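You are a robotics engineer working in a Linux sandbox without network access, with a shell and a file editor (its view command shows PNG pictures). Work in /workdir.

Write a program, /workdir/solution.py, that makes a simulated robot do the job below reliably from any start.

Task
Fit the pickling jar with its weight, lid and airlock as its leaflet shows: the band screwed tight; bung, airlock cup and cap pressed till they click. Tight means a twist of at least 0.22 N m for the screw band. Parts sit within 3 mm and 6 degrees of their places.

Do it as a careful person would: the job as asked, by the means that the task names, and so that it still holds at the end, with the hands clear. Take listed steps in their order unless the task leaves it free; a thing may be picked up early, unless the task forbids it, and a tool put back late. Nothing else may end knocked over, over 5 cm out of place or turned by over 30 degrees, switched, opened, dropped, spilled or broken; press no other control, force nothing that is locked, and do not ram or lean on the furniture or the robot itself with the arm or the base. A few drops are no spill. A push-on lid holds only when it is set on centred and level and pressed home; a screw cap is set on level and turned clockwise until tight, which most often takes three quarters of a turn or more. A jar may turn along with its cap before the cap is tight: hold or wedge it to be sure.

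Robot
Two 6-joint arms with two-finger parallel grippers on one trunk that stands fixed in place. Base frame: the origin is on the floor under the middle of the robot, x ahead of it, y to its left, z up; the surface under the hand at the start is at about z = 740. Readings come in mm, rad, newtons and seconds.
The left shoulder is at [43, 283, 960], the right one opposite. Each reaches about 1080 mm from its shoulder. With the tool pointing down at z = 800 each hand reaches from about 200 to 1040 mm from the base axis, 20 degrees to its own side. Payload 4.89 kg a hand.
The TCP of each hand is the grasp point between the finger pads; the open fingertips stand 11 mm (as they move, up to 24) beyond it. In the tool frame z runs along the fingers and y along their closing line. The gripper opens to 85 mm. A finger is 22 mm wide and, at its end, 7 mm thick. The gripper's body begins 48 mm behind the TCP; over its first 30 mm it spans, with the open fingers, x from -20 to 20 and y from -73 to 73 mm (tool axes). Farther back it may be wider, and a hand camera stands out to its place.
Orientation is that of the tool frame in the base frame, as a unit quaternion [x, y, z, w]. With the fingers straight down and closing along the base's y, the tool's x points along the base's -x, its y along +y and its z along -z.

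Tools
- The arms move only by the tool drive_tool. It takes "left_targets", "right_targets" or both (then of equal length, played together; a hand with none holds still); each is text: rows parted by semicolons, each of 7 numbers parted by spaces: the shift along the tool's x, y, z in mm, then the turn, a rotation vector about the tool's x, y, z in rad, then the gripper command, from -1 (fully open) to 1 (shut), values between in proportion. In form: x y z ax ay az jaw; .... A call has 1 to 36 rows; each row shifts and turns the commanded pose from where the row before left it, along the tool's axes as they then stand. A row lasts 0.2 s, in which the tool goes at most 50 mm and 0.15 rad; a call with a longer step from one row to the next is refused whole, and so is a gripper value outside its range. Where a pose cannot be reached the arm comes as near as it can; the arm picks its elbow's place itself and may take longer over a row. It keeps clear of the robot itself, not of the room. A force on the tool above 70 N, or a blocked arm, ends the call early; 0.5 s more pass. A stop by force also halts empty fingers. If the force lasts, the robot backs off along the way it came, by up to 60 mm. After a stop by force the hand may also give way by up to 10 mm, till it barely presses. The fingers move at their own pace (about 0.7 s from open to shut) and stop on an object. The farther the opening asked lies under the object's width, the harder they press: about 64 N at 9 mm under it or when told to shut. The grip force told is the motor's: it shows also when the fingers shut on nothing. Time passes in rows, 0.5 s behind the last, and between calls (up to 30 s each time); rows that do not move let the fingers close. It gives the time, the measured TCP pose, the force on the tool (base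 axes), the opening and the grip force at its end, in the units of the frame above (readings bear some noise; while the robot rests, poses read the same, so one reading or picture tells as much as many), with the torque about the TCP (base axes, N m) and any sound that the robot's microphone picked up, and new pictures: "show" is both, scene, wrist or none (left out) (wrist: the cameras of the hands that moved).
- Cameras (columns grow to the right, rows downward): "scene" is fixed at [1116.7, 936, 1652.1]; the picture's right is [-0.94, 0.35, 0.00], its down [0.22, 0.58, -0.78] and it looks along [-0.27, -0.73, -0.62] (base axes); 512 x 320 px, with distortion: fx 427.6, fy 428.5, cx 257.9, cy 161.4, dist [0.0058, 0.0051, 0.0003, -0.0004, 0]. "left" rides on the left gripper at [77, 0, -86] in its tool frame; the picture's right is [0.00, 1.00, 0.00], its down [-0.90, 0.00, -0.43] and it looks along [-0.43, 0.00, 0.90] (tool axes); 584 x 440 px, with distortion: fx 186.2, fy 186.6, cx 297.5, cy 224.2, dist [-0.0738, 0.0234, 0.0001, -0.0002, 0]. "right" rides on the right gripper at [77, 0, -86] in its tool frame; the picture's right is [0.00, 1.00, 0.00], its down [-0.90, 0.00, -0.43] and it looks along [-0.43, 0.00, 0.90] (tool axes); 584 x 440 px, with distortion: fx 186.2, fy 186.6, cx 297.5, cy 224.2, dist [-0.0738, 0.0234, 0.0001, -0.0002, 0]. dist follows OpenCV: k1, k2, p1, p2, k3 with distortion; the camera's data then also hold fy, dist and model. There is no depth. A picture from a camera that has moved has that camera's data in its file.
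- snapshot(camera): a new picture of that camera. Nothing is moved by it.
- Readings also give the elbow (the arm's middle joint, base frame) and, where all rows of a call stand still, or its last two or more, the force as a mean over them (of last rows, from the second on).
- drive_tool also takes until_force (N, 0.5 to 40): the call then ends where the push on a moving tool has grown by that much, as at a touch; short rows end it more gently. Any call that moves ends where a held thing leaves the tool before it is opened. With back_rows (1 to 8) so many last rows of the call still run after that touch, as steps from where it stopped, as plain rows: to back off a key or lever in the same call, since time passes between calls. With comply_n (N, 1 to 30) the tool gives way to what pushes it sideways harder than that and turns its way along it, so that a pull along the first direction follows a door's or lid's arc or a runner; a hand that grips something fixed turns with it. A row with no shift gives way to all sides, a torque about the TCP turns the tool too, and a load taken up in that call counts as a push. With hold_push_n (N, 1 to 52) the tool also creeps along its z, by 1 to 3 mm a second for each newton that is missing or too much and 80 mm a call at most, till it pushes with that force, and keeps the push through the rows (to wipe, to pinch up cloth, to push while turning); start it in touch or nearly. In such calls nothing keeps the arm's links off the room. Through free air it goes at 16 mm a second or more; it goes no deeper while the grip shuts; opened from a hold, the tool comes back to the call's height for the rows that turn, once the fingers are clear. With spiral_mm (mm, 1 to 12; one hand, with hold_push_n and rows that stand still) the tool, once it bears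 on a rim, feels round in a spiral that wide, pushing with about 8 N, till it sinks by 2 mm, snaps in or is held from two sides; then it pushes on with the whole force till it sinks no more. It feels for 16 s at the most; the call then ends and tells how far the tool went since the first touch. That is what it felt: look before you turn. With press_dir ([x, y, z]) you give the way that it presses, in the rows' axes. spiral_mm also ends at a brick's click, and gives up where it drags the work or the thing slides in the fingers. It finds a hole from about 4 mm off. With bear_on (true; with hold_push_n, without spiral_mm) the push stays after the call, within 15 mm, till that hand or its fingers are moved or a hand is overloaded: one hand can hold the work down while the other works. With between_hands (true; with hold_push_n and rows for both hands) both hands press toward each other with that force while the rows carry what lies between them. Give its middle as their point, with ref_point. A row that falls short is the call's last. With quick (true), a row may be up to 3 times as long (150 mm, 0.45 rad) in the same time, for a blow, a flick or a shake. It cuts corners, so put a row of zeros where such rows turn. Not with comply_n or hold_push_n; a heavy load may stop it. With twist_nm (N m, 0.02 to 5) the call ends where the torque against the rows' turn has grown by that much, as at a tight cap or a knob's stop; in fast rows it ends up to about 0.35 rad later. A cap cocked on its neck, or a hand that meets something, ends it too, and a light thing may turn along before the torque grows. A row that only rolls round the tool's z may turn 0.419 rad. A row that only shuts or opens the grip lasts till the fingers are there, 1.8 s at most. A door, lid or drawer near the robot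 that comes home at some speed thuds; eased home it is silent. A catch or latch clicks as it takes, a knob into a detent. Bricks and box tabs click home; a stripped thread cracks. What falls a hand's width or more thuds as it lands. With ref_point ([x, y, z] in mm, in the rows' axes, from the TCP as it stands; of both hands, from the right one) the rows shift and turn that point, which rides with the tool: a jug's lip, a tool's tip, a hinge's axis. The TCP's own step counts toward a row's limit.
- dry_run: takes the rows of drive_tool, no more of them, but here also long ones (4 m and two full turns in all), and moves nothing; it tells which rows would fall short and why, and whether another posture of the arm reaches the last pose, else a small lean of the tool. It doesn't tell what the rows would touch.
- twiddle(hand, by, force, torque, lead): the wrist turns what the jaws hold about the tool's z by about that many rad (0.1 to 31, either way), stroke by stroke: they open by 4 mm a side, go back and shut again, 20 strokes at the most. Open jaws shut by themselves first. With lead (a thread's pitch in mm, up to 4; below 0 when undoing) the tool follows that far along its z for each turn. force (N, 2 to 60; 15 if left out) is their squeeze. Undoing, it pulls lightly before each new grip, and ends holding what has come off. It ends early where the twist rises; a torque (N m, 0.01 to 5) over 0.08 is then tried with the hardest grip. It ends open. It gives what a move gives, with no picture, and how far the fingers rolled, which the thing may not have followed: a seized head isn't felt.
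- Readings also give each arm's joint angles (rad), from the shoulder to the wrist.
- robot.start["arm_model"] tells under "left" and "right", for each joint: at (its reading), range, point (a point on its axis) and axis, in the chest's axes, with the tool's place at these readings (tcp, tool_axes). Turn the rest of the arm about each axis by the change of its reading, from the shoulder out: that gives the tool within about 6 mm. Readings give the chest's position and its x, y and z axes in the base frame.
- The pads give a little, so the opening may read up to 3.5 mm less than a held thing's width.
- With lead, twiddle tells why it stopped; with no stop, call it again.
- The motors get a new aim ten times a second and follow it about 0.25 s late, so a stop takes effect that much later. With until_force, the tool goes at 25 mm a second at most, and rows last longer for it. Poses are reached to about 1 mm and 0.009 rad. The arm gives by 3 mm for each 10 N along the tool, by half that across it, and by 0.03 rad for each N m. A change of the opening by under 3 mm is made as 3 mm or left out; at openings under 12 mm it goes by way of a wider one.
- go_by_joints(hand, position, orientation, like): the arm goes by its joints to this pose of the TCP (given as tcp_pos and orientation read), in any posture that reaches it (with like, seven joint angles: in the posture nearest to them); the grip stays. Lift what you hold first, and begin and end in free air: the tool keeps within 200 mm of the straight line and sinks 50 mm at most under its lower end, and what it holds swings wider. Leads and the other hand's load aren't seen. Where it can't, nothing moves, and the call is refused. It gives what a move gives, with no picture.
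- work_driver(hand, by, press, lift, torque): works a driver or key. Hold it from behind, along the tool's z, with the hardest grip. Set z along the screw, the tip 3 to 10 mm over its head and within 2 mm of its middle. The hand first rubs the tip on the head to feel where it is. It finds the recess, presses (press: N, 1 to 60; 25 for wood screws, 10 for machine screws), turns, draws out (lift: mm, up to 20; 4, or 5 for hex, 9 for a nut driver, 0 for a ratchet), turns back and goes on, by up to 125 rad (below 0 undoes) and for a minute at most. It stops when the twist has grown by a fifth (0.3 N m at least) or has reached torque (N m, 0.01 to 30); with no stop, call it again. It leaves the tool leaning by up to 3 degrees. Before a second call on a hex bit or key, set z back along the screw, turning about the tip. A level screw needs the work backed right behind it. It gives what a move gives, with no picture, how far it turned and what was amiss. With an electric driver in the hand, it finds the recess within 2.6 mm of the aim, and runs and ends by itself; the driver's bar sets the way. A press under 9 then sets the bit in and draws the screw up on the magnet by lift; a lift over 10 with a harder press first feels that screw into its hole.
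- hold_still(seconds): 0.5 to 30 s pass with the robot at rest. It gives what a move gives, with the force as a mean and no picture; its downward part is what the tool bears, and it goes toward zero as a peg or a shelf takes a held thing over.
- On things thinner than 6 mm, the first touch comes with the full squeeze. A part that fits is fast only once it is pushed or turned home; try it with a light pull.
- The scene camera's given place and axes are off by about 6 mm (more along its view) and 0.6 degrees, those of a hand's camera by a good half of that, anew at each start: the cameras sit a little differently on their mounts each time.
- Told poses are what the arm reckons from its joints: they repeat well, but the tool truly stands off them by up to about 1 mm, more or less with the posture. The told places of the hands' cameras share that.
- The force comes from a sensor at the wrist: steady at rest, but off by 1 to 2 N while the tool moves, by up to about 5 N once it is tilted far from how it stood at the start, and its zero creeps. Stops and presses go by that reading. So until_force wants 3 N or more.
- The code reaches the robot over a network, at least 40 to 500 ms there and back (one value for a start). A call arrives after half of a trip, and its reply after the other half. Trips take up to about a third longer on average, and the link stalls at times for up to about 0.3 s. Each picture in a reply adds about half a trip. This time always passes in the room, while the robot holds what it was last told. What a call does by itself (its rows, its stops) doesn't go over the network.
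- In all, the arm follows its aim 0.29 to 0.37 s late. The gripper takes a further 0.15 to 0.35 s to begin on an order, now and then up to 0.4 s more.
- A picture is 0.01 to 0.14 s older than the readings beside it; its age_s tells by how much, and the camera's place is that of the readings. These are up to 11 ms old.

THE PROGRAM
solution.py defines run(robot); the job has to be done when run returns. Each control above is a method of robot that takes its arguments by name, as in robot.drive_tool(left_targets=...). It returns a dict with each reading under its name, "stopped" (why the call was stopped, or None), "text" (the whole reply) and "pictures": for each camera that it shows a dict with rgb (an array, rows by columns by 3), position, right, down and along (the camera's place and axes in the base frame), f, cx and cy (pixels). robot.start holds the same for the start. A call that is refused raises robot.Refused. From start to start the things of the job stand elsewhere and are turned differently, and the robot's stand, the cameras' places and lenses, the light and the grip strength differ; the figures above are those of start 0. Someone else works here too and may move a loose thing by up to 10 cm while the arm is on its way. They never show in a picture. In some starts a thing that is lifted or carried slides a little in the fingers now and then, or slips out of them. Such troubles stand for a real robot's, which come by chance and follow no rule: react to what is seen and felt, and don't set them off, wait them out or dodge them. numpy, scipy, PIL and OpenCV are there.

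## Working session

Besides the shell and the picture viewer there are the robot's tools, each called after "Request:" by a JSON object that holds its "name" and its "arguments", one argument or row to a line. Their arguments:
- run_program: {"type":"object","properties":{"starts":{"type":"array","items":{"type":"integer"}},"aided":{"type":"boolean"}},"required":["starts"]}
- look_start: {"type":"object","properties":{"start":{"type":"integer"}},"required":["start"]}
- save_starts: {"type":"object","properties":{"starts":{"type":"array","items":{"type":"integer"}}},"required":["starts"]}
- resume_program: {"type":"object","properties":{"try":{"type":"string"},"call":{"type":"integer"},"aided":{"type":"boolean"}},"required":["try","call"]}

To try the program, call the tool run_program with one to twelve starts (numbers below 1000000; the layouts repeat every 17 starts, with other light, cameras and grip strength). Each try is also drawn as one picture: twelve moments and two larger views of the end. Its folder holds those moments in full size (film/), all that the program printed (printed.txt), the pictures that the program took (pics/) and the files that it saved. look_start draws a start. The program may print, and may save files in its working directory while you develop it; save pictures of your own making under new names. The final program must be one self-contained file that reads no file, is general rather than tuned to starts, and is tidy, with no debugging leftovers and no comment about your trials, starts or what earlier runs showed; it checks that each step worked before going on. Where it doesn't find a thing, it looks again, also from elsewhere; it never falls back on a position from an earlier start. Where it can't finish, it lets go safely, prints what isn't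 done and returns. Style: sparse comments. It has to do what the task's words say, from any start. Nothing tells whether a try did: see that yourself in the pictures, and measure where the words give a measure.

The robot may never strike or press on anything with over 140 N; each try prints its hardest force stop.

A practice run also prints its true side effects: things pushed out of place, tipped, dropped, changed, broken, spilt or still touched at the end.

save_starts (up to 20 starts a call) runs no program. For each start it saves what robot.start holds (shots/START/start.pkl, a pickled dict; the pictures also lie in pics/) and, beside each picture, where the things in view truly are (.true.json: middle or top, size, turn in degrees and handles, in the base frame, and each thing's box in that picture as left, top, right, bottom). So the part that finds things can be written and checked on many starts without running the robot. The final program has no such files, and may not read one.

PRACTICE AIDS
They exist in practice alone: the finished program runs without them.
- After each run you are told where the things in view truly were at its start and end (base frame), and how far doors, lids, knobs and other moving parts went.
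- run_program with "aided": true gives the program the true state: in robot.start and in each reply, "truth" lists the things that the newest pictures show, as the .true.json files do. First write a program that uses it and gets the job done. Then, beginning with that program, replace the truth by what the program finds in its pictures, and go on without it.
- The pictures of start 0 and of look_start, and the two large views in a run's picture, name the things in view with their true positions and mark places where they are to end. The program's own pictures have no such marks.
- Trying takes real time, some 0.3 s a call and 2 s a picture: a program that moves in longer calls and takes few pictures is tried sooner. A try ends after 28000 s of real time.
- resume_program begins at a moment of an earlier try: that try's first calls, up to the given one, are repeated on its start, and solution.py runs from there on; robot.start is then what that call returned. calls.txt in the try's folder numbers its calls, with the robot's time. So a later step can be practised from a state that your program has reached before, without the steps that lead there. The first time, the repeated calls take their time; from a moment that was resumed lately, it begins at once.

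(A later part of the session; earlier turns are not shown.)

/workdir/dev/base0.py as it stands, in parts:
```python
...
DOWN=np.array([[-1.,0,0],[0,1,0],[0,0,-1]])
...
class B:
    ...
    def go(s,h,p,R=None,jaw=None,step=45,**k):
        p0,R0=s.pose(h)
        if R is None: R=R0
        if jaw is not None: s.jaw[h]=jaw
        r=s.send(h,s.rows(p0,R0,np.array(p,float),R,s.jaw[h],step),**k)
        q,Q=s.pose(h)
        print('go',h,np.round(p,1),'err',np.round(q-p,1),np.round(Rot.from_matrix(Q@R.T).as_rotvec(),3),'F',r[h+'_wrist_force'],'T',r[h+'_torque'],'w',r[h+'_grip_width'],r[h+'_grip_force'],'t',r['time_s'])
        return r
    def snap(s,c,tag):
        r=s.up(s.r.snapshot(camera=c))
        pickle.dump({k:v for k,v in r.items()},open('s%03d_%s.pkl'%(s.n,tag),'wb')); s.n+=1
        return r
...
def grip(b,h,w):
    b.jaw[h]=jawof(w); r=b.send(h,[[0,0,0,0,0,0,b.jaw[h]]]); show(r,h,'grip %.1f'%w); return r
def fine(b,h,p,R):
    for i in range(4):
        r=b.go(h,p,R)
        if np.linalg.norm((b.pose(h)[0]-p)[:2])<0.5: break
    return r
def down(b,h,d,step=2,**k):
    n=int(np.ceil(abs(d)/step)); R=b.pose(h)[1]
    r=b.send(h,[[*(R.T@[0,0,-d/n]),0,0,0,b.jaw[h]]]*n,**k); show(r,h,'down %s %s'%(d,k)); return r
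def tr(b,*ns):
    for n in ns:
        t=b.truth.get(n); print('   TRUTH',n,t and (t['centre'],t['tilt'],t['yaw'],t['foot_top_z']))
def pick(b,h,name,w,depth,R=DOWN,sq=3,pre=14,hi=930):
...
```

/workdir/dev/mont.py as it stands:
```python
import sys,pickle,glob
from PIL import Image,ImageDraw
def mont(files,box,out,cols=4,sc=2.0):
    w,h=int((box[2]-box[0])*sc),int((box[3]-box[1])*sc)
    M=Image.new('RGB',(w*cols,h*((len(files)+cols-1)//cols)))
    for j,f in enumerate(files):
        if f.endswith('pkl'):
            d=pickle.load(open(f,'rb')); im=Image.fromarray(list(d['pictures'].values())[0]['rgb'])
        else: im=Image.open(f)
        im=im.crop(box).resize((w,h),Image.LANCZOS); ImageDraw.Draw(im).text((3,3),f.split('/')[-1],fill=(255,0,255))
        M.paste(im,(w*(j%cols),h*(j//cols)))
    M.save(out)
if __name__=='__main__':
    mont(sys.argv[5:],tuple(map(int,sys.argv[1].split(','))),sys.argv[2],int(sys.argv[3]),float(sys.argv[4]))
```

Request:
{"name": "resume_program", "arguments": {
  "try": "006_start6",
  "call": 104,
  "aided": true
}}

```text
start 6: the program ran to its end; ended at 180 s after 89 calls; force stops 0; side effects: none; picture: runs/008_start6/film.png
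truly, at the start (base frame, mm): pickling jar middle [651.0, -41.0, 807.0], turned 64.0 degrees; pickle follower middle [789.0, -157.0, 766.0], turned 9.0 degrees; stone weight middle [693.0, -246.0, 759.0], turned 90.0 degrees; pickling lid middle [673.0, -183.0, 756.0], turned 90.0 degrees; airlock bell middle [674.0, 152.0, 766.0], turned -53.0 degrees; screw band middle [767.0, -277.0, 754.0], turned 0.0 degrees; rubber bung middle [735.0, 160.0, 756.0], turned -15.0 degrees; airlock cup middle [628.0, 234.0, 779.0], turned 48.0 degrees; airlock cap middle [796.0, 204.0, 752.0], turned 17.0 degrees; pickling leaflet middle [464.0, -67.0, 873.0], turned 90.0 degrees; jar lid tray middle [720.0, -230.0, 746.0], turned 90.0 degrees; airlock tray middle [723.0, 169.0, 751.0], turned 94.0 degrees
truly, at the end (base frame, mm): pickling jar middle [652.0, -40.0, 807.0], turned 58.0 degrees; pickle follower middle [740.0, -220.0, 766.0], turned 9.0 degrees; stone weight middle [652.0, -41.0, 845.0], turned 84.0 degrees; pickling lid middle [651.0, -41.0, 879.0], turned 84.0 degrees; airlock bell middle [674.0, 152.0, 766.0], turned -53.0 degrees; screw band middle [652.0, -40.0, 872.0], turned -51.0 degrees; rubber bung middle [652.0, -41.0, 896.0], turned -18.0 degrees; airlock cup middle [628.0, 234.0, 779.0], turned 48.0 degrees; airlock cap middle [796.0, 204.0, 752.0], turned 17.0 degrees; pickling leaflet middle [464.0, -67.0, 873.0], turned 90.0 degrees; jar lid tray middle [720.0, -230.0, 746.0], turned 90.0 degrees; airlock tray middle [723.0, 169.0, 751.0], turned 94.0 degrees; green t-shirt middle [641.0, -512.0, 772.0], its own corners (two of the hem, then the upper outer ends) [[645.0, -591.0, 741.0], [637.0, -519.0, 741.0], [739.0, -463.0, 741.0], [564.0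, -567.0, 741.0]], the middle of its top edge [663.0, -428.0, 745.0], 21% lying open
.0, 0.0, 0.002] w 24.0 6.0 F [0.2, 1.5, 5.7] T [-0.05, -0.04, 0.02] None {}
   TRUTH rubber bung ([651.0, -41.0, 896.0], 1, -17.0, [886.0, 907.0])
down 2 {'until_force': 10} 166.3 [651.1, -40.8, 917.4] [-0.001, 1.0, -0.001, 0.001] w 24.0 6.1 F [-0.5, 0.4, 5.3] T [-0.17, 0.02, 0.03] None {}
   TRUTH rubber bung ([651.0, -41.0, 896.0], 2, -17.0, [885.0, 907.0])
down 2 {'until_force': 10} 167.6 [651.4, -40.9, 915.7] [-0.001, 1.0, 0.0, 0.001] w 23.6 5.5 F [-0.1, 0.8, 6.1] T [-0.06, 0.0, 0.02] None {}
   TRUTH rubber bung ([651.0, -41.0, 896.0], 0, -17.0, [886.0, 907.0])
down 2 {'until_force': 10} 169.6 [651.4, -40.8, 914.0] [0.0, 1.0, -0.003, 0.001] w 23.6 48.3 F [-1.0, 1.1, 6.7] T [-0.07, -0.02, -0.02] None {}
   TRUTH rubber bung ([651.0, -41.0, 896.0], 1, -17.0, [886.0, 907.0])
stopped stopped in row 2 (left hand): the held thing left the tool; the commanded pose is now the measured one
down 2 {'until_force': 10} 170.4 [651.2, -40.8, 909.4] [0.0, 1.0, -0.002, 0.0] w 26.8 18.5 F [0.2, 0.4, 0.6] T [-0.08, -0.01, -0.02] stopped in row 2 (left hand): the held thing left the tool; the commanded pose is now the measured one {}
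   TRUTH rubber bung ([651.0, -41.0, 896.0], 1, -18.0, [886.0, 907.0])
down 2 {'until_force': 10} 171.6 [651.2, -40.9, 909.4] [0.0, 1.0, -0.002, 0.0] w 26.8 19.7 F [-0.6, 0.7, 4.2] T [-0.03, 0.04, -0.02] None {}
   TRUTH rubber bung ([651.0, -41.0, 896.0], 1, -18.0, [886.0, 907.0])
down 2 {'until_force': 10} 172.9 [651.2, -40.9, 909.4] [-0.001, 1.0, -0.002, 0.001] w 26.8 19.6 F [-1.4, 1.7, 8.3] T [-0.07, 0.04, -0.02] None {}
   TRUTH rubber bung ([651.0, -41.0, 896.0], 2, -18.0, [885.0, 907.0])
down 2 {'until_force': 10} 174.1 [651.2, -40.9, 909.4] [-0.001, 1.0, -0.002, 0.001] w 26.8 20.0 F [-2.2, 2.0, 12.2] T [-0.02, 0.07, 0.0] None {}
   TRUTH rubber bung ([652.0, -41.0, 896.0], 2, -18.0, [885.0, 907.0])
grip 40.0 176.4 [651.2, -40.9, 909.4] [-0.001, 1.0, -0.002, 0.001] w 40.0 0.1 F [0.2, 0.6, 0.2] T [-0.11, 0.04, -0.01] None {}
go left [651. -40. 960.] err [ 0.6  0.  -6.1] [0. 0. 0.] F [0.3, 0.3, -0.6] T [-0.06, 0.04, -0.03] w 40.0 0.0 t 177.5
   TRUTH rubber bung ([652.0, -41.0, 896.0], 3, -18.0, [885.0, 907.0])
   TRUTH pickling lid ([651.0, -41.0, 879.0], 0, 84.0, [869.0, 890.0])
go left [721. -40. 930.] err [-0.6  0.   0. ] [-0.     0.004 -0.002] F [0.3, 0.4, 0.1] T [-0.09, 0.05, -0.02] w 40.0 0.0 t 178.9
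go left [721. -40. 990.] err [-0.5  0.  -0.1] [ 0.    -0.004  0.002] F [0.3, 0.2, -0.7] T [-0.03, 0.05, -0.03] w 40.0 0.0 t 180.1
```

```bash
cd /workdir/runs/008_start6; cat > ../../dev/pl.py <<'E'
import re,sys
for l in open(sys.argv[1]).read().split('\n'):
    if l.startswith(('go','stopped')): continue
    l=re.sub(r'stopped in row (\d+).*?as far along as the tool got',r'STOP\1',l)
    l=re.sub(r'\[-?\d\.\d+, -?\d\.\d+, -?\d\.\d+, -?\d\.\d+\] ','',l).replace('.0,',',').replace('.0]',']').replace("'","")
    if 'TRUTH' in l: print(' |',l.split('(')[0].split()[-1],l.split('(')[-1][:-1],end='')
    else: print('\n'+l[:330],end='')
E
python3 ../../dev/pl.py printed.txt; tail -1 calls.txt
```

```text
grip 48.0 95.4 [650.9, -40.5, 892.4] w 58.8 48.9 F [0.3, 0.2, -0.1] T [-0.01, 0.01, 0.02] None {}
turn 0.5 {hold_push_n: 5, twist_nm: 0.4} 96.8 [650.9, -40.5, 892] w 58.8 48.8 F [-3.1, 1.3, 6.9] T [-0.03, 0.05, 0.05] None {} | band [651, -40, 877], 0, -28, [869, 885] | jar [651, -40, 807], 0, 64, [740, 875]
turn 0.5 {hold_push_n: 15, twist_nm: 0.4} 98.2 [651.1, -40.5, 891.8] w 58.8 49.1 F [-2.8, -1.6, 14.3] T [-0.03, 0.18, 0.07] None {} | band [651, -40, 876], 0, -57, [868, 884] | jar [651, -40, 807], 0, 64, [740, 875]
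turn 0.5 {hold_push_n: 30, twist_nm: 0.4} 99.6 [650.9, -40.3, 889.8] w 58.8 49.0 F [-4.4, -1.8, 26.2] T [0.01, 0.19, 0.06] None {} | band [651, -40, 876], 0, -86, [868, 884] | jar [651, -40, 807], 0, 64, [740, 875]
turn 1.0 {hold_push_n: 30, twist_nm: 0.4} 101.7 [651.1, -40.2, 885.3] w 58.8 48.7 F [-4.4, -1, 25.7] T [0, 0.06, 0.05] None {} | band [651, -40, 875], 0, -142, [867, 883] | jar [651, -40, 807], 0, 64, [740, 875]
grip 70.0 103.6 [651, -40.3, 885.3] w 70.0 0.0 F [-0.2, 0, 0.3] T [-0.02, -0.01, 0.02] None {}
turn -5.4 {} 107.2 [651, -41.2, 872.6] w 70.0 0.1 F [0.2, -0.1, -0.4] T [0, 0.02, 0.01] None {}
grip 48.0 108.7 [650.8, -40.5, 872.7] w 58.3 46.2 F [1, 2.7, 0.5] T [-0.07, 0.01, 0.01] None {} | band [651, -40, 875], 0, -142, [867, 883] | jar [651, -40, 808], 0, 64, [740, 875]
turn 4.6 {hold_push_n: 5, twist_nm: 0.12} 114.1 [650.9, -40.7, 870.6] w 58.3 46.1 F [-0.2, 0.2, 1] T [-0.03, 0.01, 0.09] stopped in row 21 (right hand): the torque grew by the amount asked; the commanded pose is now the measured one {} | band [651, -41, 873], 0, -1, [865, 881] | jar [651, -40, 808], 0, 64, [740, 875]
turn 0.1 {hold_push_n: 25, twist_nm: 0.4} 115.6 [651, -40.5, 870.3] w 58.3 46.7 F [-5.6, -2.9, 25.2] T [-0.05, 0.17, 0.04] None {} | band [651, -40, 873], 0, -6, [865, 881] | jar [651, -40, 807], 0, 64, [740, 875]
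turn 0.1 {hold_push_n: 25, twist_nm: 0.4} 117.0 [651, -40.5, 870.1] w 58.3 46.5 F [-5.7, -2.9, 25.5] T [-0.12, 0.22, 0.1] None {} | band [651, -40, 873], 0, -12, [865, 881] | jar [651, -40, 807], 0, 64, [740, 875]
turn 0.1 {hold_push_n: 25, twist_nm: 0.4} 118.5 [651, -40.5, 869.9] w 58.3 46.1 F [-6.5, -3.9, 25.2] T [0.18, 0.05, 0.2] None {} | band [651, -40, 873], 0, -17, [865, 881] | jar [651, -40, 807], 0, 64, [740, 875]
turn 0.1 {hold_push_n: 25, twist_nm: 0.4} 119.9 [651.1, -40.5, 869.6] w 58.3 46.1 F [-5.6, -3.7, 24.6] T [0.04, 0.11, 0.04] None {} | band [651, -40, 873], 0, -23, [865, 881] | jar [651, -40, 807], 0, 64, [740, 875]
turn 0.1 {hold_push_n: 25, twist_nm: 0.4} 121.3 [651.1, -40.5, 869.4] w 58.0 46.2 F [-5, -3.3, 22] T [0.03, 0.06, 0.05] None {} | band [651, -40, 873], 0, -29, [865, 881] | jar [651, -40, 807], 0, 64, [740, 875]
turn 0.1 {hold_push_n: 25, twist_nm: 0.4} 122.8 [651, -40.5, 869] w 58.0 45.8 F [-4.7, -3.6, 22.6] T [0.01, 0.11, 0.05] None {} | band [651, -40, 873], 0, -34, [865, 881] | jar [651, -40, 807], 0, 64, [740, 875]
turn 0.1 {hold_push_n: 25, twist_nm: 0.4} 124.2 [651, -40.4, 868.7] w 58.0 46.0 F [-6.1, -4.1, 23] T [0.17, 0.14, 0.02] None {} | band [651, -40, 873], 0, -40, [865, 881] | jar [651, -40, 807], 0, 64, [740, 875]
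turn 0.1 {hold_push_n: 25, twist_nm: 0.4} 125.7 [651.1, -40.1, 868.5] w 58.0 46.7 F [-5.2, -2.9, 24] T [-0.05, 0.35, 0.38] None {} | band [651, -40, 873], 0, -45, [865, 881] | jar [651, -40, 807], 0, 63, [740, 875]
turn 0.1 {hold_push_n: 25, twist_nm: 0.4} 127.1 [651.6, -39.9, 868.5] w 58.0 47.1 F [-2.1, -0.4, 22.3] T [-0.04, 0.15, 0.43] None {} | band [651, -40, 873], 0, -50, [864, 881] | jar [651, -40, 807], 0, 59, [740, 875]
 128.8 [651.6, -39.8, 868.5] w 58.0 46.6 F [-3.9, -0.4, 22] T [-0.15, -0.61, 0.15] None {}
grip 75.0 130.9 [651.6, -39.8, 868.5] w 74.8 0.1 F [0, -0.2, 0.1] T [0.01, -0.01, 0] None {} | band [651, -40, 872], 0, -51, [864, 880] | jar [651, -40, 807], 0, 58, [740, 875]
grip 22.0 152.7 [735.2, 160, 781.4] w 22.8 1.2 F [0, 0.2, 0.2] T [-0.04, 0.02, -0.01] None {} | bung [734, 160, 935], 0, -16, [924, 945] | bung [651, -40, 905], 0, -16, [895, 916]
down 25 {until_force: 4} 161.3 [651.1, -40.4, 922] w 24.0 6.7 F [-0.1, 0, 0] T [-0.03, -0.01, -0.02] STOP11 {} | bung [651, -40, 897], 0, -16, [887, 908]
down 2 {until_force: 10} 162.6 [651.2, -40.5, 921.9] w 24.0 6.7 F [0.7, 0.1, 1.7] T [-0.04, 0.06, -0.02] None {} | bung [651, -40, 897], 0, -16, [887, 908]
down 2 {until_force: 10} 163.8 [651.3, -40.5, 921.7] w 24.0 6.5 F [0.1, 0.4, 6.1] T [-0.01, 0.05, 0] None {} | bung [651, -40, 897], 0, -16, [886, 908]
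down 2 {until_force: 10} 165.1 [651.5, -40.9, 920.2] w 24.0 6.0 F [0.2, 1.5, 5.7] T [-0.05, -0.04, 0.02] None {} | bung [651, -41, 896], 1, -17, [886, 907]
down 2 {until_force: 10} 166.3 [651.1, -40.8, 917.4] w 24.0 6.1 F [-0.5, 0.4, 5.3] T [-0.17, 0.02, 0.03] None {} | bung [651, -41, 896], 2, -17, [885, 907]
down 2 {until_force: 10} 167.6 [651.4, -40.9, 915.7] w 23.6 5.5 F [-0.1, 0.8, 6.1] T [-0.06, 0, 0.02] None {} | bung [651, -41, 896], 0, -17, [886, 907]
down 2 {until_force: 10} 169.6 [651.4, -40.8, 914] w 23.6 48.3 F [-1, 1.1, 6.7] T [-0.07, -0.02, -0.02] None {} | bung [651, -41, 896], 1, -17, [886, 907]
down 2 {until_force: 10} 170.4 [651.2, -40.8, 909.4] w 26.8 18.5 F [0.2, 0.4, 0.6] T [-0.08, -0.01, -0.02] stopped in row 2 (left hand): the held thing left the tool; the commanded pose is now the measured one {} | bung [651, -41, 896], 1, -18, [886, 907]
down 2 {until_force: 10} 171.6 [651.2, -40.9, 909.4] w 26.8 19.7 F [-0.6, 0.7, 4.2] T [-0.03, 0.04, -0.02] None {} | bung [651, -41, 896], 1, -18, [886, 907]
down 2 {until_force: 10} 172.9 [651.2, -40.9, 909.4] w 26.8 19.6 F [-1.4, 1.7, 8.3] T [-0.07, 0.04, -0.02] None {} | bung [651, -41, 896], 2, -18, [885, 907]
down 2 {until_force: 10} 174.1 [651.2, -40.9, 909.4] w 26.8 20.0 F [-2.2, 2, 12.2] T [-0.02, 0.07, 0] None {} | bung [652, -41, 896], 2, -18, [885, 907]
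grip 40.0 176.4 [651.2, -40.9, 909.4] w 40.0 0.1 F [0.2, 0.6, 0.2] T [-0.11, 0.04, -0.01] None {} | bung [652, -41, 896], 3, -18, [885, 907] | lid [651, -41, 879], 0, 84, [869, 890]
193 180.1 s drive_tool
```

```bash
cd /workdir && cat dev/base0.py > solution.py; cat >> solution.py <<'E'
def run(robot):
    b=B(robot); T=b.truth; h='left'; b.jaw['left']=0
    def look(*n): b.snap('right','side'); tr(b,*n)
    look('rubber bung')
    J=np.array([651.6,-40.6,0])
    b.go(h,[J[0],J[1],950],DOWN,jaw=1)
    fine(b,h,np.array([J[0],J[1],936]),DOWN)
    down(b,h,10,1,until_force=4); look('rubber bung')
    for i in range(10):
        r=down(b,h,2,1); look('rubber bung')
        if r[h+'_wrist_force'][2]>45: break
    down(b,h,-30,10); look('rubber bung')
    b.go(h,[J[0],J[1],1000],DOWN)
    pick(b,h,'airlock cup',34,25,hi=1000)
    b.go(h,[J[0],J[1],1000]); b.snap(h,'over');look()
    fine(b,h,np.array([J[0],J[1],972]),DOWN); b.snap(h,'over'); look('airlock cup')
    down(b,h,25,1,until_force=4); look('airlock cup')
    grip(b,h,45); look('airlock cup')
    b.go(h,[J[0],J[1],1000]); b.snap(h,'after'); look('airlock cup')
    grip(b,h,23)
    fine(b,h,np.array([J[0],J[1],1000]),DOWN)
    down(b,h,35,1,until_force=4); look('airlock cup')
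    for i in range(12):
        r=down(b,h,2,1); look('airlock cup')
        if r[h+'_wrist_force'][2]>45: break
    down(b,h,-30,10); look('airlock cup')
    b.go(h,[J[0]+70,J[1],990],DOWN); b.snap(h,'after')
    b.go(h,[J[0]+70,J[1],1040],DOWN)
    pick(b,h,'airlock bell',24,7,hi=1040)
    b.go(h,[J[0],J[1],1040]); b.snap(h,'over');look()
    fine(b,h,np.array([J[0],J[1],1018]),DOWN); b.snap(h,'over'); look('airlock bell')
    down(b,h,50,2,until_force=4); look('airlock bell')
    grip(b,h,33); look('airlock bell')
    b.go(h,[J[0],J[1],1020]); b.snap(h,'after'); look('airlock bell')
    b.go(h,[J[0]+70,J[1],990],DOWN); b.snap(h,'after')
    b.go(h,[J[0]+70,J[1],1020],DOWN)
    pick(b,h,'airlock cap',40,9,hi=1020)
    b.go(h,[J[0],J[1],1020]); b.snap(h,'over');look()
    fine(b,h,np.array([J[0],J[1],985]),DOWN); b.snap(h,'over'); look('airlock cap')
    down(b,h,25,1,until_force=4); look('airlock cap')
    grip(b,h,50); look('airlock cap')
    b.go(h,[J[0],J[1],1000]); b.snap(h,'after'); look('airlock cap')
    grip(b,h,15)
    down(b,h,35,1,until_force=4); look('airlock cap')
    for i in range(12):
        r=down(b,h,2,1); look('airlock cap')
        if r[h+'_wrist_force'][2]>45: break
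    down(b,h,-30,10); look('airlock cap','airlock bell','airlock cup','rubber bung')
E
```

```text
(no output)
```

Request:
{"name": "resume_program", "arguments": {
  "try": "008_start6",
  "call": 193,
  "aided": true
}}

```text
start 6: the program ran to its end; ended at 317 s after 166 calls; force stops 0; side effects: none; picture: runs/009_start6/film.png
truly, at the start (base frame, mm): pickling jar middle [651.0, -41.0, 807.0], turned 64.0 degrees; pickle follower middle [789.0, -157.0, 766.0], turned 9.0 degrees; stone weight middle [693.0, -246.0, 759.0], turned 90.0 degrees; pickling lid middle [673.0, -183.0, 756.0], turned 90.0 degrees; airlock bell middle [674.0, 152.0, 766.0], turned -53.0 degrees; screw band middle [767.0, -277.0, 754.0], turned 0.0 degrees; rubber bung middle [735.0, 160.0, 756.0], turned -15.0 degrees; airlock cup middle [628.0, 234.0, 779.0], turned 48.0 degrees; airlock cap middle [796.0, 204.0, 752.0], turned 17.0 degrees; pickling leaflet middle [464.0, -67.0, 873.0], turned 90.0 degrees; jar lid tray middle [720.0, -230.0, 746.0], turned 90.0 degrees; airlock tray middle [723.0, 169.0, 751.0], turned 94.0 degrees
truly, at the end (base frame, mm): pickling jar middle [651.0, -45.0, 807.0], turned 58.0 degrees; pickle follower middle [740.0, -220.0, 766.0], turned 9.0 degrees; stone weight middle [649.0, -43.0, 845.0], turned 78.0 degrees; pickling lid middle [651.0, -45.0, 879.0], turned 83.0 degrees; airlock bell middle [676.0, -295.0, 766.0], turned -99.0 degrees; screw band middle [651.0, -45.0, 872.0], turned -51.0 degrees; rubber bung middle [651.0, -46.0, 891.0], turned -18.0 degrees; airlock cup middle [652.0, -48.0, 917.0], turned 46.0 degrees; airlock cap middle [693.0, 92.0, 752.0], turned 89.0 degrees; pickling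 leaflet middle [464.0, -67.0, 873.0], turned 90.0 degrees; jar lid tray middle [720.0, -230.0, 746.0], turned 90.0 degrees; airlock tray middle [723.0, 169.0, 751.0], turned 94.0 degrees; green t-shirt middle [641.0, -512.0, 772.0], its own corners (two of the hem, then the upper outer ends) [[645.0, -591.0, 741.0], [637.0, -519.0, 741.0], [739.0, -463.0, 741.0], [564.0, -567.0, 741.0]], the middle of its top edge [663.0, -428.0, 745.0], 21% lying open
0.2, 0.1] T [-0.03, 0.12, -0.01] None {}
   TRUTH airlock cap ([693.0, 92.0, 752.0], 180, 89.0, [746.0, 759.0])
down 2 {} 303.9 [651.2, -40.7, 959.8] [-0.002, 1.0, 0.0, 0.0] w 15.1 0.1 F [0.4, 0.7, 3.6] T [-0.11, 0.08, -0.01] None {}
   TRUTH airlock cap ([693.0, 92.0, 752.0], 180, 89.0, [746.0, 759.0])
down 2 {} 305.1 [651.4, -40.8, 959.8] [-0.002, 1.0, 0.0, 0.0] w 15.1 0.1 F [0.4, 0.9, 5.3] T [-0.12, 0.09, -0.02] None {}
   TRUTH airlock cap ([693.0, 92.0, 752.0], 180, 89.0, [746.0, 759.0])
down 2 {} 306.3 [651.5, -40.7, 959.7] [-0.002, 1.0, -0.002, 0.001] w 15.1 0.1 F [0.8, 0.2, 9.4] T [-0.16, 0.09, 0.0] None {}
   TRUTH airlock cap ([693.0, 92.0, 752.0], 180, 89.0, [746.0, 759.0])
down 2 {} 307.6 [651.8, -40.7, 959.9] [-0.002, 1.0, -0.002, 0.002] w 15.1 0.1 F [0.5, 0.2, 13.2] T [-0.21, 0.09, 0.0] None {}
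   TRUTH airlock cap ([693.0, 92.0, 752.0], 180, 89.0, [746.0, 759.0])
down 2 {} 308.8 [651.8, -40.7, 959.8] [-0.002, 1.0, -0.003, 0.003] w 15.1 0.9 F [0.3, 0.5, 16.9] T [-0.28, 0.08, -0.02] None {}
   TRUTH airlock cap ([693.0, 92.0, 752.0], 180, 89.0, [746.0, 759.0])
down 2 {} 310.1 [652.1, -40.8, 959.7] [-0.002, 1.0, -0.004, 0.004] w 15.1 1.5 F [0.4, 0.5, 20.2] T [-0.28, 0.12, -0.02] None {}
   TRUTH airlock cap ([693.0, 92.0, 752.0], 180, 89.0, [746.0, 759.0])
down 2 {} 311.3 [652.5, -41.1, 959.4] [-0.002, 1.0, -0.005, 0.005] w 15.6 2.3 F [0.5, 0.6, 23.7] T [-0.27, 0.15, -0.03] None {}
   TRUTH airlock cap ([693.0, 92.0, 752.0], 180, 89.0, [746.0, 759.0])
down 2 {} 312.6 [652.5, -41.0, 959.3] [-0.002, 1.0, -0.007, 0.005] w 15.6 2.9 F [0.4, -0.2, 27.6] T [-0.34, 0.13, -0.01] None {}
   TRUTH airlock cap ([693.0, 92.0, 752.0], 180, 89.0, [746.0, 759.0])
down 2 {} 313.8 [652.1, -41.3, 959.2] [-0.003, 1.0, -0.007, 0.006] w 16.1 4.3 F [0.5, 0.9, 31.5] T [-0.35, 0.07, 0.01] None {}
   TRUTH airlock cap ([693.0, 92.0, 752.0], 180, 89.0, [746.0, 759.0])
down 2 {} 315.0 [652.3, -41.2, 959.1] [-0.002, 1.0, -0.008, 0.006] w 16.1 5.3 F [-0.2, 0.4, 33.4] T [-0.39, 0.09, 0.0] None {}
   TRUTH airlock cap ([693.0, 92.0, 752.0], 180, 89.0, [746.0, 759.0])
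down -30 {} 316.5 [651.6, -40.6, 970.5] [-0.002, 1.0, 0.001, -0.001] w 15.1 0.0 F [0.1, -0.1, -0.5] T [0.0, 0.02, -0.02] None {}
   TRUTH airlock cap ([693.0, 92.0, 752.0], 180, 89.0, [746.0, 759.0])
   TRUTH airlock bell ([676.0, -295.0, 766.0], 180, -99.0, [746.0, 787.0])
   TRUTH airlock cup ([652.0, -48.0, 917.0], 5, 46.0, [882.0, 952.0])
   TRUTH rubber bung ([651.0, -46.0, 891.0], 5, -18.0, [879.0, 903.0])
```

```bash
cd /workdir/runs/009_start6; python3 ../../dev/pl.py printed.txt | sed 's/T \[[^]]*\]//' ; tail -1 calls.txt
```

```text
 | bung [652, -41, 896], 3, -18, [885, 907]
down 10 {until_force: 4} 185.6 [651.2, -40.5, 931] w 0.0 40.9 F [0.3, 0, 0.9]  STOP9 {} | bung [652, -41, 896], 0, -18, [886, 907]
down 2 {} 186.8 [651.2, -40.5, 931] w 0.0 40.9 F [0.1, 0.2, 4.5]  None {} | bung [652, -41, 896], 0, -18, [886, 907]
down 2 {} 188.1 [651.2, -40.5, 931] w 0.0 41.2 F [-0.6, 0.7, 8.2]  None {} | bung [652, -41, 896], 0, -18, [886, 907]
down 2 {} 189.3 [651.2, -40.6, 929.8] w 0.0 40.8 F [-0.1, 0.6, 9.6]  None {} | bung [652, -41, 895], 0, -18, [885, 906]
down 2 {} 190.6 [651.2, -40.6, 929.8] w 0.0 40.9 F [-1.5, 1.4, 13.7]  None {} | bung [652, -41, 895], 0, -18, [885, 906]
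down 2 {} 191.8 [651.4, -40.6, 927.6] w 0.0 41.4 F [-0.4, 0.8, 13.2]  None {} | bung [652, -41, 893], 0, -18, [882, 903]
down 2 {} 193.1 [651.5, -40.4, 925.2] w 0.0 40.4 F [-0.5, 1.3, 12.6]  None {heard: snap} | bung [652, -41, 891], 0, -18, [880, 901]
down 2 {} 194.3 [651.5, -40.4, 925.2] w 0.0 41.1 F [-1.5, 1.2, 15.8]  None {} | bung [652, -41, 890], 0, -18, [880, 901]
down 2 {} 195.5 [651.5, -40.4, 925.1] w 0.0 40.7 F [-2.3, 1.9, 20]  None {} | bung [652, -41, 890], 0, -18, [880, 901]
down 2 {} 196.8 [651.5, -40.4, 925.1] w 0.0 40.4 F [-2.8, 2.8, 23.5]  None {} | bung [652, -41, 890], 0, -18, [880, 901]
down 2 {} 198.0 [651.6, -40.4, 925.1] w 0.0 40.8 F [-3.5, 3.3, 27.4]  None {} | bung [652, -41, 890], 0, -18, [880, 901]
down -30 {} 199.4 [651.6, -40.4, 940.6] w 0.0 41.2 F [0.6, 0, -0.7]  None {} | bung [652, -41, 890], 0, -18, [880, 901]
grip 31.0 208.0 [627.7, 233.9, 810] w 33.1 18.3 F [0.3, 0.5, 0.5]  None {} | cup [628, 233, 970], 0, 48, [937, 1003] | cup [652, -40, 942], 0, 48, [909, 975]
down 25 {until_force: 4} 219.3 [652.1, -40.3, 948.1] w 33.1 18.2 F [0.9, -0.1, 0.5]  STOP25 {} | cup [652, -40, 917], 0, 47, [884, 950]
grip 45.0 221.0 [652.2, -40.2, 948.1] w 45.1 0.0 F [0.7, 0.5, 0.8]  None {} | cup [652, -40, 917], 0, 47, [884, 950] | cup [652, -40, 917], 0, 47, [884, 950]
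grip 23.0 223.8 [650.7, -40.8, 999.6] w 23.2 0.1 F [1.1, 0.5, -0.3]  None {}
down 35 {until_force: 4} 231.1 [651.5, -40.3, 974.5] w 23.2 0.4 F [0.4, 0.1, 1.4]  STOP29 {} | cup [652, -41, 917], 0, 47, [884, 950]
down 2 {} 232.4 [651.5, -40.4, 974.4] w 23.6 0.2 F [0.2, -0.1, 4.7]  None {} | cup [652, -41, 917], 0, 47, [884, 950]
down 2 {} 233.6 [651.7, -40.5, 974.3] w 23.6 0.5 F [0, 0.4, 8.3]  None {} | cup [652, -41, 917], 0, 47, [884, 950]
down 2 {} 234.8 [651.8, -40.6, 974.3] w 23.6 0.7 F [-0.4, 0.3, 12.2]  None {} | cup [652, -41, 917], 0, 47, [884, 950]
down 2 {} 236.1 [652.2, -40.7, 974.2] w 23.6 0.9 F [-0.6, 1.1, 15.7]  None {} | cup [653, -41, 917], 0, 47, [884, 950]
down 2 {} 237.3 [652.3, -40.7, 974.1] w 23.6 1.1 F [-1.4, 1.1, 19.5]  None {} | cup [653, -41, 917], 0, 47, [884, 950]
down 2 {} 238.6 [652.1, -40.5, 974] w 23.6 1.7 F [-0.8, 0.6, 21.8]  None {} | cup [653, -41, 917], 0, 47, [884, 950]
down 2 {} 239.8 [652.5, -40.8, 973.9] w 24.0 2.5 F [-1.8, 1.4, 25.6]  None {} | cup [653, -41, 917], 0, 47, [884, 950]
down 2 {} 241.0 [652.3, -40.5, 973.9] w 24.0 2.4 F [-1.4, 1, 29.4]  None {} | cup [653, -41, 917], 0, 47, [884, 950]
down 2 {} 242.3 [652.4, -40.5, 973.8] w 24.0 3.1 F [-1.4, 1.1, 33.5]  None {} | cup [653, -41, 917], 0, 47, [884, 950]
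down 2 {} 244.2 [652.2, -38.5, 971.2] w 30.4 0.1 F [-0.7, 5.1, 26.9]  None {heard: snap} | cup [653, -41, 916], 0, 47, [883, 949]
down 2 {} 245.4 [653.5, -39.5, 962.8] w 28.8 14.6 F [-0.2, 4.8, 20.5]  None {} | cup [653, -57, 919], 5, 46, [884, 954]
down 2 {} 246.7 [652.9, -39.1, 962.3] w 29.5 14.5 F [0.3, 4.9, 22.3]  None {} | cup [653, -57, 919], 5, 46, [883, 954]
down -30 {} 248.1 [652.2, -40.5, 979.4] w 27.1 6.9 F [0.4, 0.7, -9.1]  None {} | cup [652, -57, 933], 5, 46, [898, 968]
grip 21.0 257.2 [672.6, 151.9, 804.3] w 24.0 18.6 F [0.5, 0.6, -0.1]  None {} | bell [674, 152, 1002], 0, -54, [981, 1022] | bell [652, -41, 980], 0, -53, [959, 1001]
down 50 {until_force: 4} 264.5 [651.6, -40.5, 1009.3] w 24.0 18.0 F [0.2, 0.6, 0.6]  STOP7 {} | bell [652, -41, 971], 1, -53, [951, 992]
grip 33.0 265.9 [651.6, -40.5, 1009.3] w 33.1 0.0 F [-0.1, 0, -0.3]  None {} | bell [652, -43, 971], 7, -53, [949, 993] | bell [641, -315, 778], 137, 109, [751, 805]
grip 37.0 277.7 [796, 203.7, 772.6] w 40.0 18.5 F [0.5, 0.1, -0.1]  None {} | cap [796, 204, 999], 0, 17, [993, 1006] | cap [651, -41, 964], 0, 17, [957, 971]
down 25 {until_force: 4} 288.2 [651.5, -40.9, 977.1] w 40.0 18.3 F [1, -0.1, 0.7]  STOP12 {} | cap [651, -41, 956], 0, 17, [950, 963]
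grip 50.0 289.6 [651.5, -40.9, 977.1] w 49.9 0.0 F [0.7, -0.1, 0]  None {heard: thud} | cap [693, 92, 752], 180, 89, [746, 759] | cap [693, 92, 752], 180, 89, [746, 759]
grip 15.0 292.4 [651.2, -40.9, 999.3] w 15.1 0.1 F [0.3, 0.5, -0.8]  None {}
down 35 {until_force: 4} 300.1 [651, -40.7, 964.6] w 15.1 0.0 F [0.9, 0.9, 0.4]  None {} | cap [693, 92, 752], 180, 89, [746, 759]
down 2 {} 301.4 [651.2, -40.8, 962.4] w 15.1 0.1 F [1, 0, 0.7]  None {} | cap [693, 92, 752], 180, 89, [746, 759]
down 2 {} 302.6 [651.1, -40.7, 960.2] w 15.1 0.0 F [0.7, 0.2, 0.1]  None {} | cap [693, 92, 752], 180, 89, [746, 759]
down 2 {} 303.9 [651.2, -40.7, 959.8] w 15.1 0.1 F [0.4, 0.7, 3.6]  None {} | cap [693, 92, 752], 180, 89, [746, 759]
down 2 {} 305.1 [651.4, -40.8, 959.8] w 15.1 0.1 F [0.4, 0.9, 5.3]  None {} | cap [693, 92, 752], 180, 89, [746, 759]
down 2 {} 306.3 [651.5, -40.7, 959.7] w 15.1 0.1 F [0.8, 0.2, 9.4]  None {} | cap [693, 92, 752], 180, 89, [746, 759]
down 2 {} 307.6 [651.8, -40.7, 959.9] w 15.1 0.1 F [0.5, 0.2, 13.2]  None {} | cap [693, 92, 752], 180, 89, [746, 759]
down 2 {} 308.8 [651.8, -40.7, 959.8] w 15.1 0.9 F [0.3, 0.5, 16.9]  None {} | cap [693, 92, 752], 180, 89, [746, 759]
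down 2 {} 310.1 [652.1, -40.8, 959.7] w 15.1 1.5 F [0.4, 0.5, 20.2]  None {} | cap [693, 92, 752], 180, 89, [746, 759]
down 2 {} 311.3 [652.5, -41.1, 959.4] w 15.6 2.3 F [0.5, 0.6, 23.7]  None {} | cap [693, 92, 752], 180, 89, [746, 759]
down 2 {} 312.6 [652.5, -41, 959.3] w 15.6 2.9 F [0.4, -0.2, 27.6]  None {} | cap [693, 92, 752], 180, 89, [746, 759]
down 2 {} 313.8 [652.1, -41.3, 959.2] w 16.1 4.3 F [0.5, 0.9, 31.5]  None {} | cap [693, 92, 752], 180, 89, [746, 759]
down 2 {} 315.0 [652.3, -41.2, 959.1] w 16.1 5.3 F [-0.2, 0.4, 33.4]  None {} | cap [693, 92, 752], 180, 89, [746, 759]
down -30 {} 316.5 [651.6, -40.6, 970.5] w 15.1 0.0 F [0.1, -0.1, -0.5]  None {} | cap [693, 92, 752], 180, 89, [746, 759] | bell [676, -295, 766], 180, -99, [746, 787] | cup [652, -48, 917], 5, 46, [882, 952] | bung [651, -46, 891], 5, -18, [879, 903]
359 316.5 s snapshot
```

```bash
cd /workdir/runs/009_start6; ls *.pkl | tr '\n' ' ' | cut -c1-900; python3 ../../dev/mont.py 235,110,365,310 ../../v/p0.png 6 2.4 s000_side.pkl s011_side.pkl s018*.pkl s02[013]*.pkl s024*.pkl s03[3-8]*.pkl  s04[5-9]*side.pkl
```

```text
s000_side.pkl s001_side.pkl s002_side.pkl s003_side.pkl s004_side.pkl s005_side.pkl s006_side.pkl s007_side.pkl s008_side.pkl s009_side.pkl s010_side.pkl s011_side.pkl s012_side.pkl s013_pre.pkl s014_at.pkl s015_held.pkl s016_lifted.pkl s017_over.pkl s018_side.pkl s019_over.pkl s020_side.pkl s021_side.pkl s022_side.pkl s023_after.pkl s024_side.pkl s025_side.pkl s026_side.pkl s027_side.pkl s028_side.pkl s029_side.pkl s030_side.pkl s031_side.pkl s032_side.pkl s033_side.pkl s034_side.pkl s035_side.pkl s036_side.pkl s037_side.pkl s038_side.pkl s039_after.pkl s040_pre.pkl s041_at.pkl s042_held.pkl s043_lifted.pkl s044_over.pkl s045_side.pkl s046_over.pkl s047_side.pkl s048_side.pkl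 s049_side.pkl s050_after.pkl s051_side.pkl s052_after.pkl s053_pre.pkl s054_at.pkl s055_held.pkl s056_lifted.pkl s057_over.pkl s058_side.pkl s059_over.pkl s060_side.pkl s061_side.pkl s062_side.pkl s063_after.pkl s0
```

View /workdir/v/p0.png

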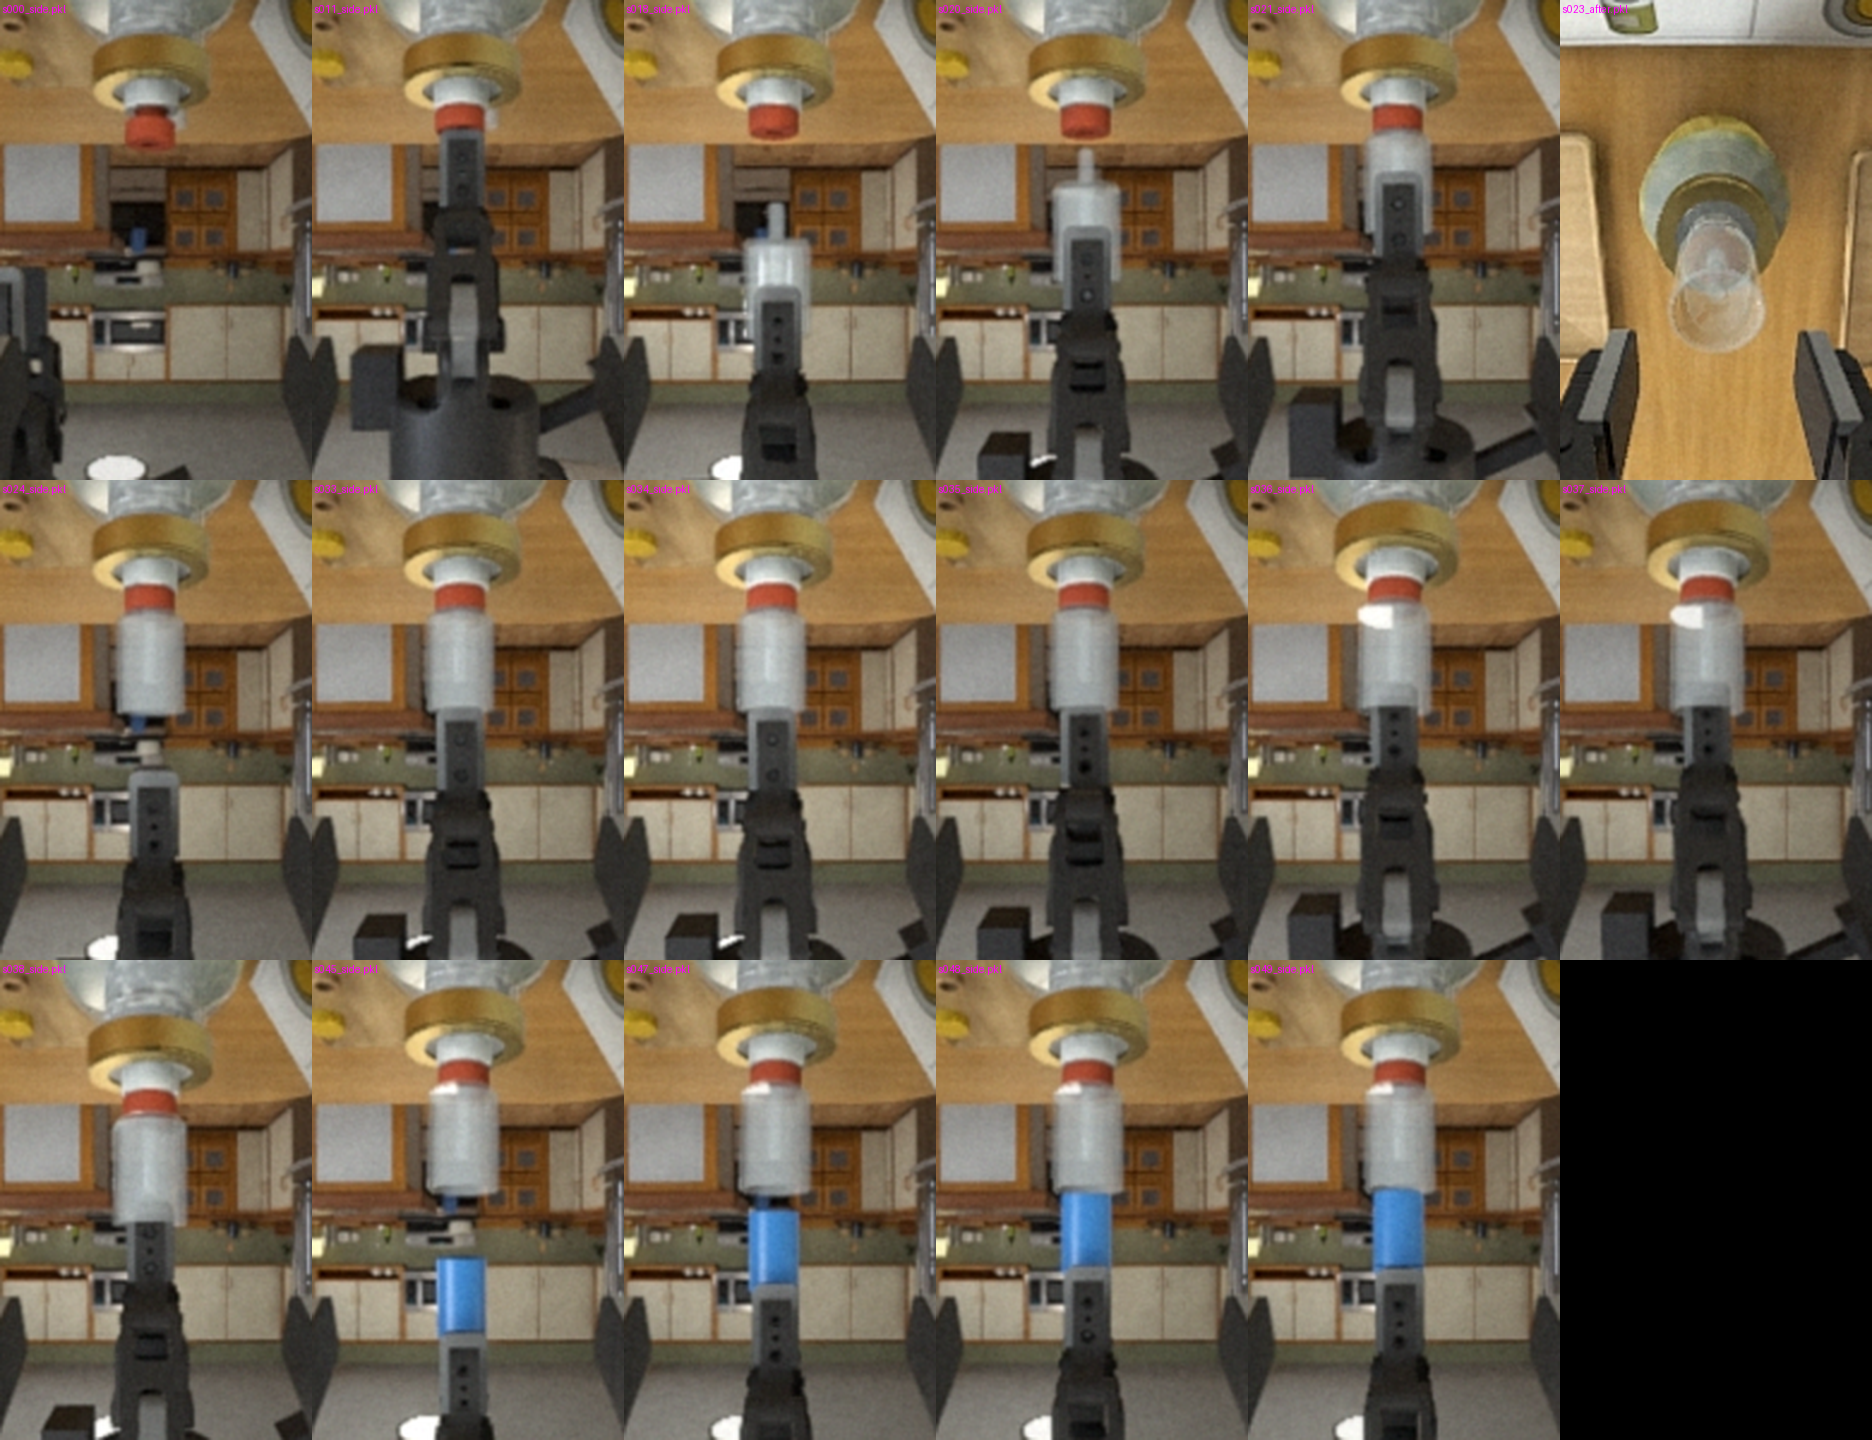

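```bash
cd /workdir && grep -n " 199\.\| 20[01]\." runs/009_start6/calls.txt; cat dev/base0.py > solution.py; cat >> solution.py <<'E'
def run(robot):
    b=B(robot); T=b.truth; h='left'; b.jaw['left']=1
    def look(*n): b.snap('right','side'); tr(b,*n)
    look('rubber bung')
    J=np.array([651.8,-40.5,0])
    b.go(h,[J[0],J[1],1000],DOWN)
    pick(b,h,'airlock cup',34,30,hi=1000)
    b.go(h,[J[0],J[1],1000]); b.snap(h,'over');look()
    fine(b,h,np.array([J[0],J[1],967]),DOWN); b.snap(h,'over'); look('airlock cup')
    for i in range(7): down(b,h,3,1); look('airlock cup')
    for w in (29,27,25): grip(b,h,w)
    for i in range(16):
        r=down(b,h,2,1); look('airlock cup')
        if r[h+'_wrist_force'][2]>45: break
    down(b,h,-0.5*r[h+'_wrist_force'][2],10); look('airlock cup')
    grip(b,h,45); look('airlock cup')
    b.go(h,[J[0],J[1],1000]); b.snap(h,'after'); look('airlock cup','rubber bung')
    b.go(h,[J[0]+70,J[1],990],DOWN); b.snap(h,'after')
    b.go(h,[J[0]+70,J[1],1040],DOWN)
    pick(b,h,'airlock bell',24,7,hi=1040)
    b.go(h,[J[0],J[1],1040]); b.snap(h,'over');look()
    fine(b,h,np.array([J[0],J[1],1018]),DOWN); b.snap(h,'over'); look('airlock bell')
    down(b,h,50,2,until_force=4); look('airlock bell')
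    grip(b,h,33); look('airlock bell')
    b.go(h,[J[0],J[1],1020]); b.snap(h,'after'); look('airlock bell')
    b.go(h,[J[0]+70,J[1],990],DOWN); b.snap(h,'after')
    b.go(h,[J[0]+70,J[1],1020],DOWN)
    pick(b,h,'airlock cap',40,9,hi=1020)
    b.go(h,[J[0],J[1],1020]); b.snap(h,'over');look()
    fine(b,h,np.array([J[0],J[1],985]),DOWN); b.snap(h,'over'); look('airlock cap')
    down(b,h,25,1,until_force=4); look('airlock cap')
    grip(b,h,50); look('airlock cap')
    b.go(h,[J[0],J[1],1000]); b.snap(h,'after'); look('airlock cap')
    grip(b,h,-1)
    down(b,h,35,1,until_force=4); look('airlock cap')
    for i in range(14):
        r=down(b,h,2,1); look('airlock cap')
        if r[h+'_wrist_force'][2]>45: break
    down(b,h,-50,10); look('airlock cap','airlock bell','airlock cup','rubber bung'); b.snap(h,'after')
E
```

```text
220:220 199.4 s drive_tool
221:221 199.5 s snapshot
222:222 200.7 s drive_tool
```

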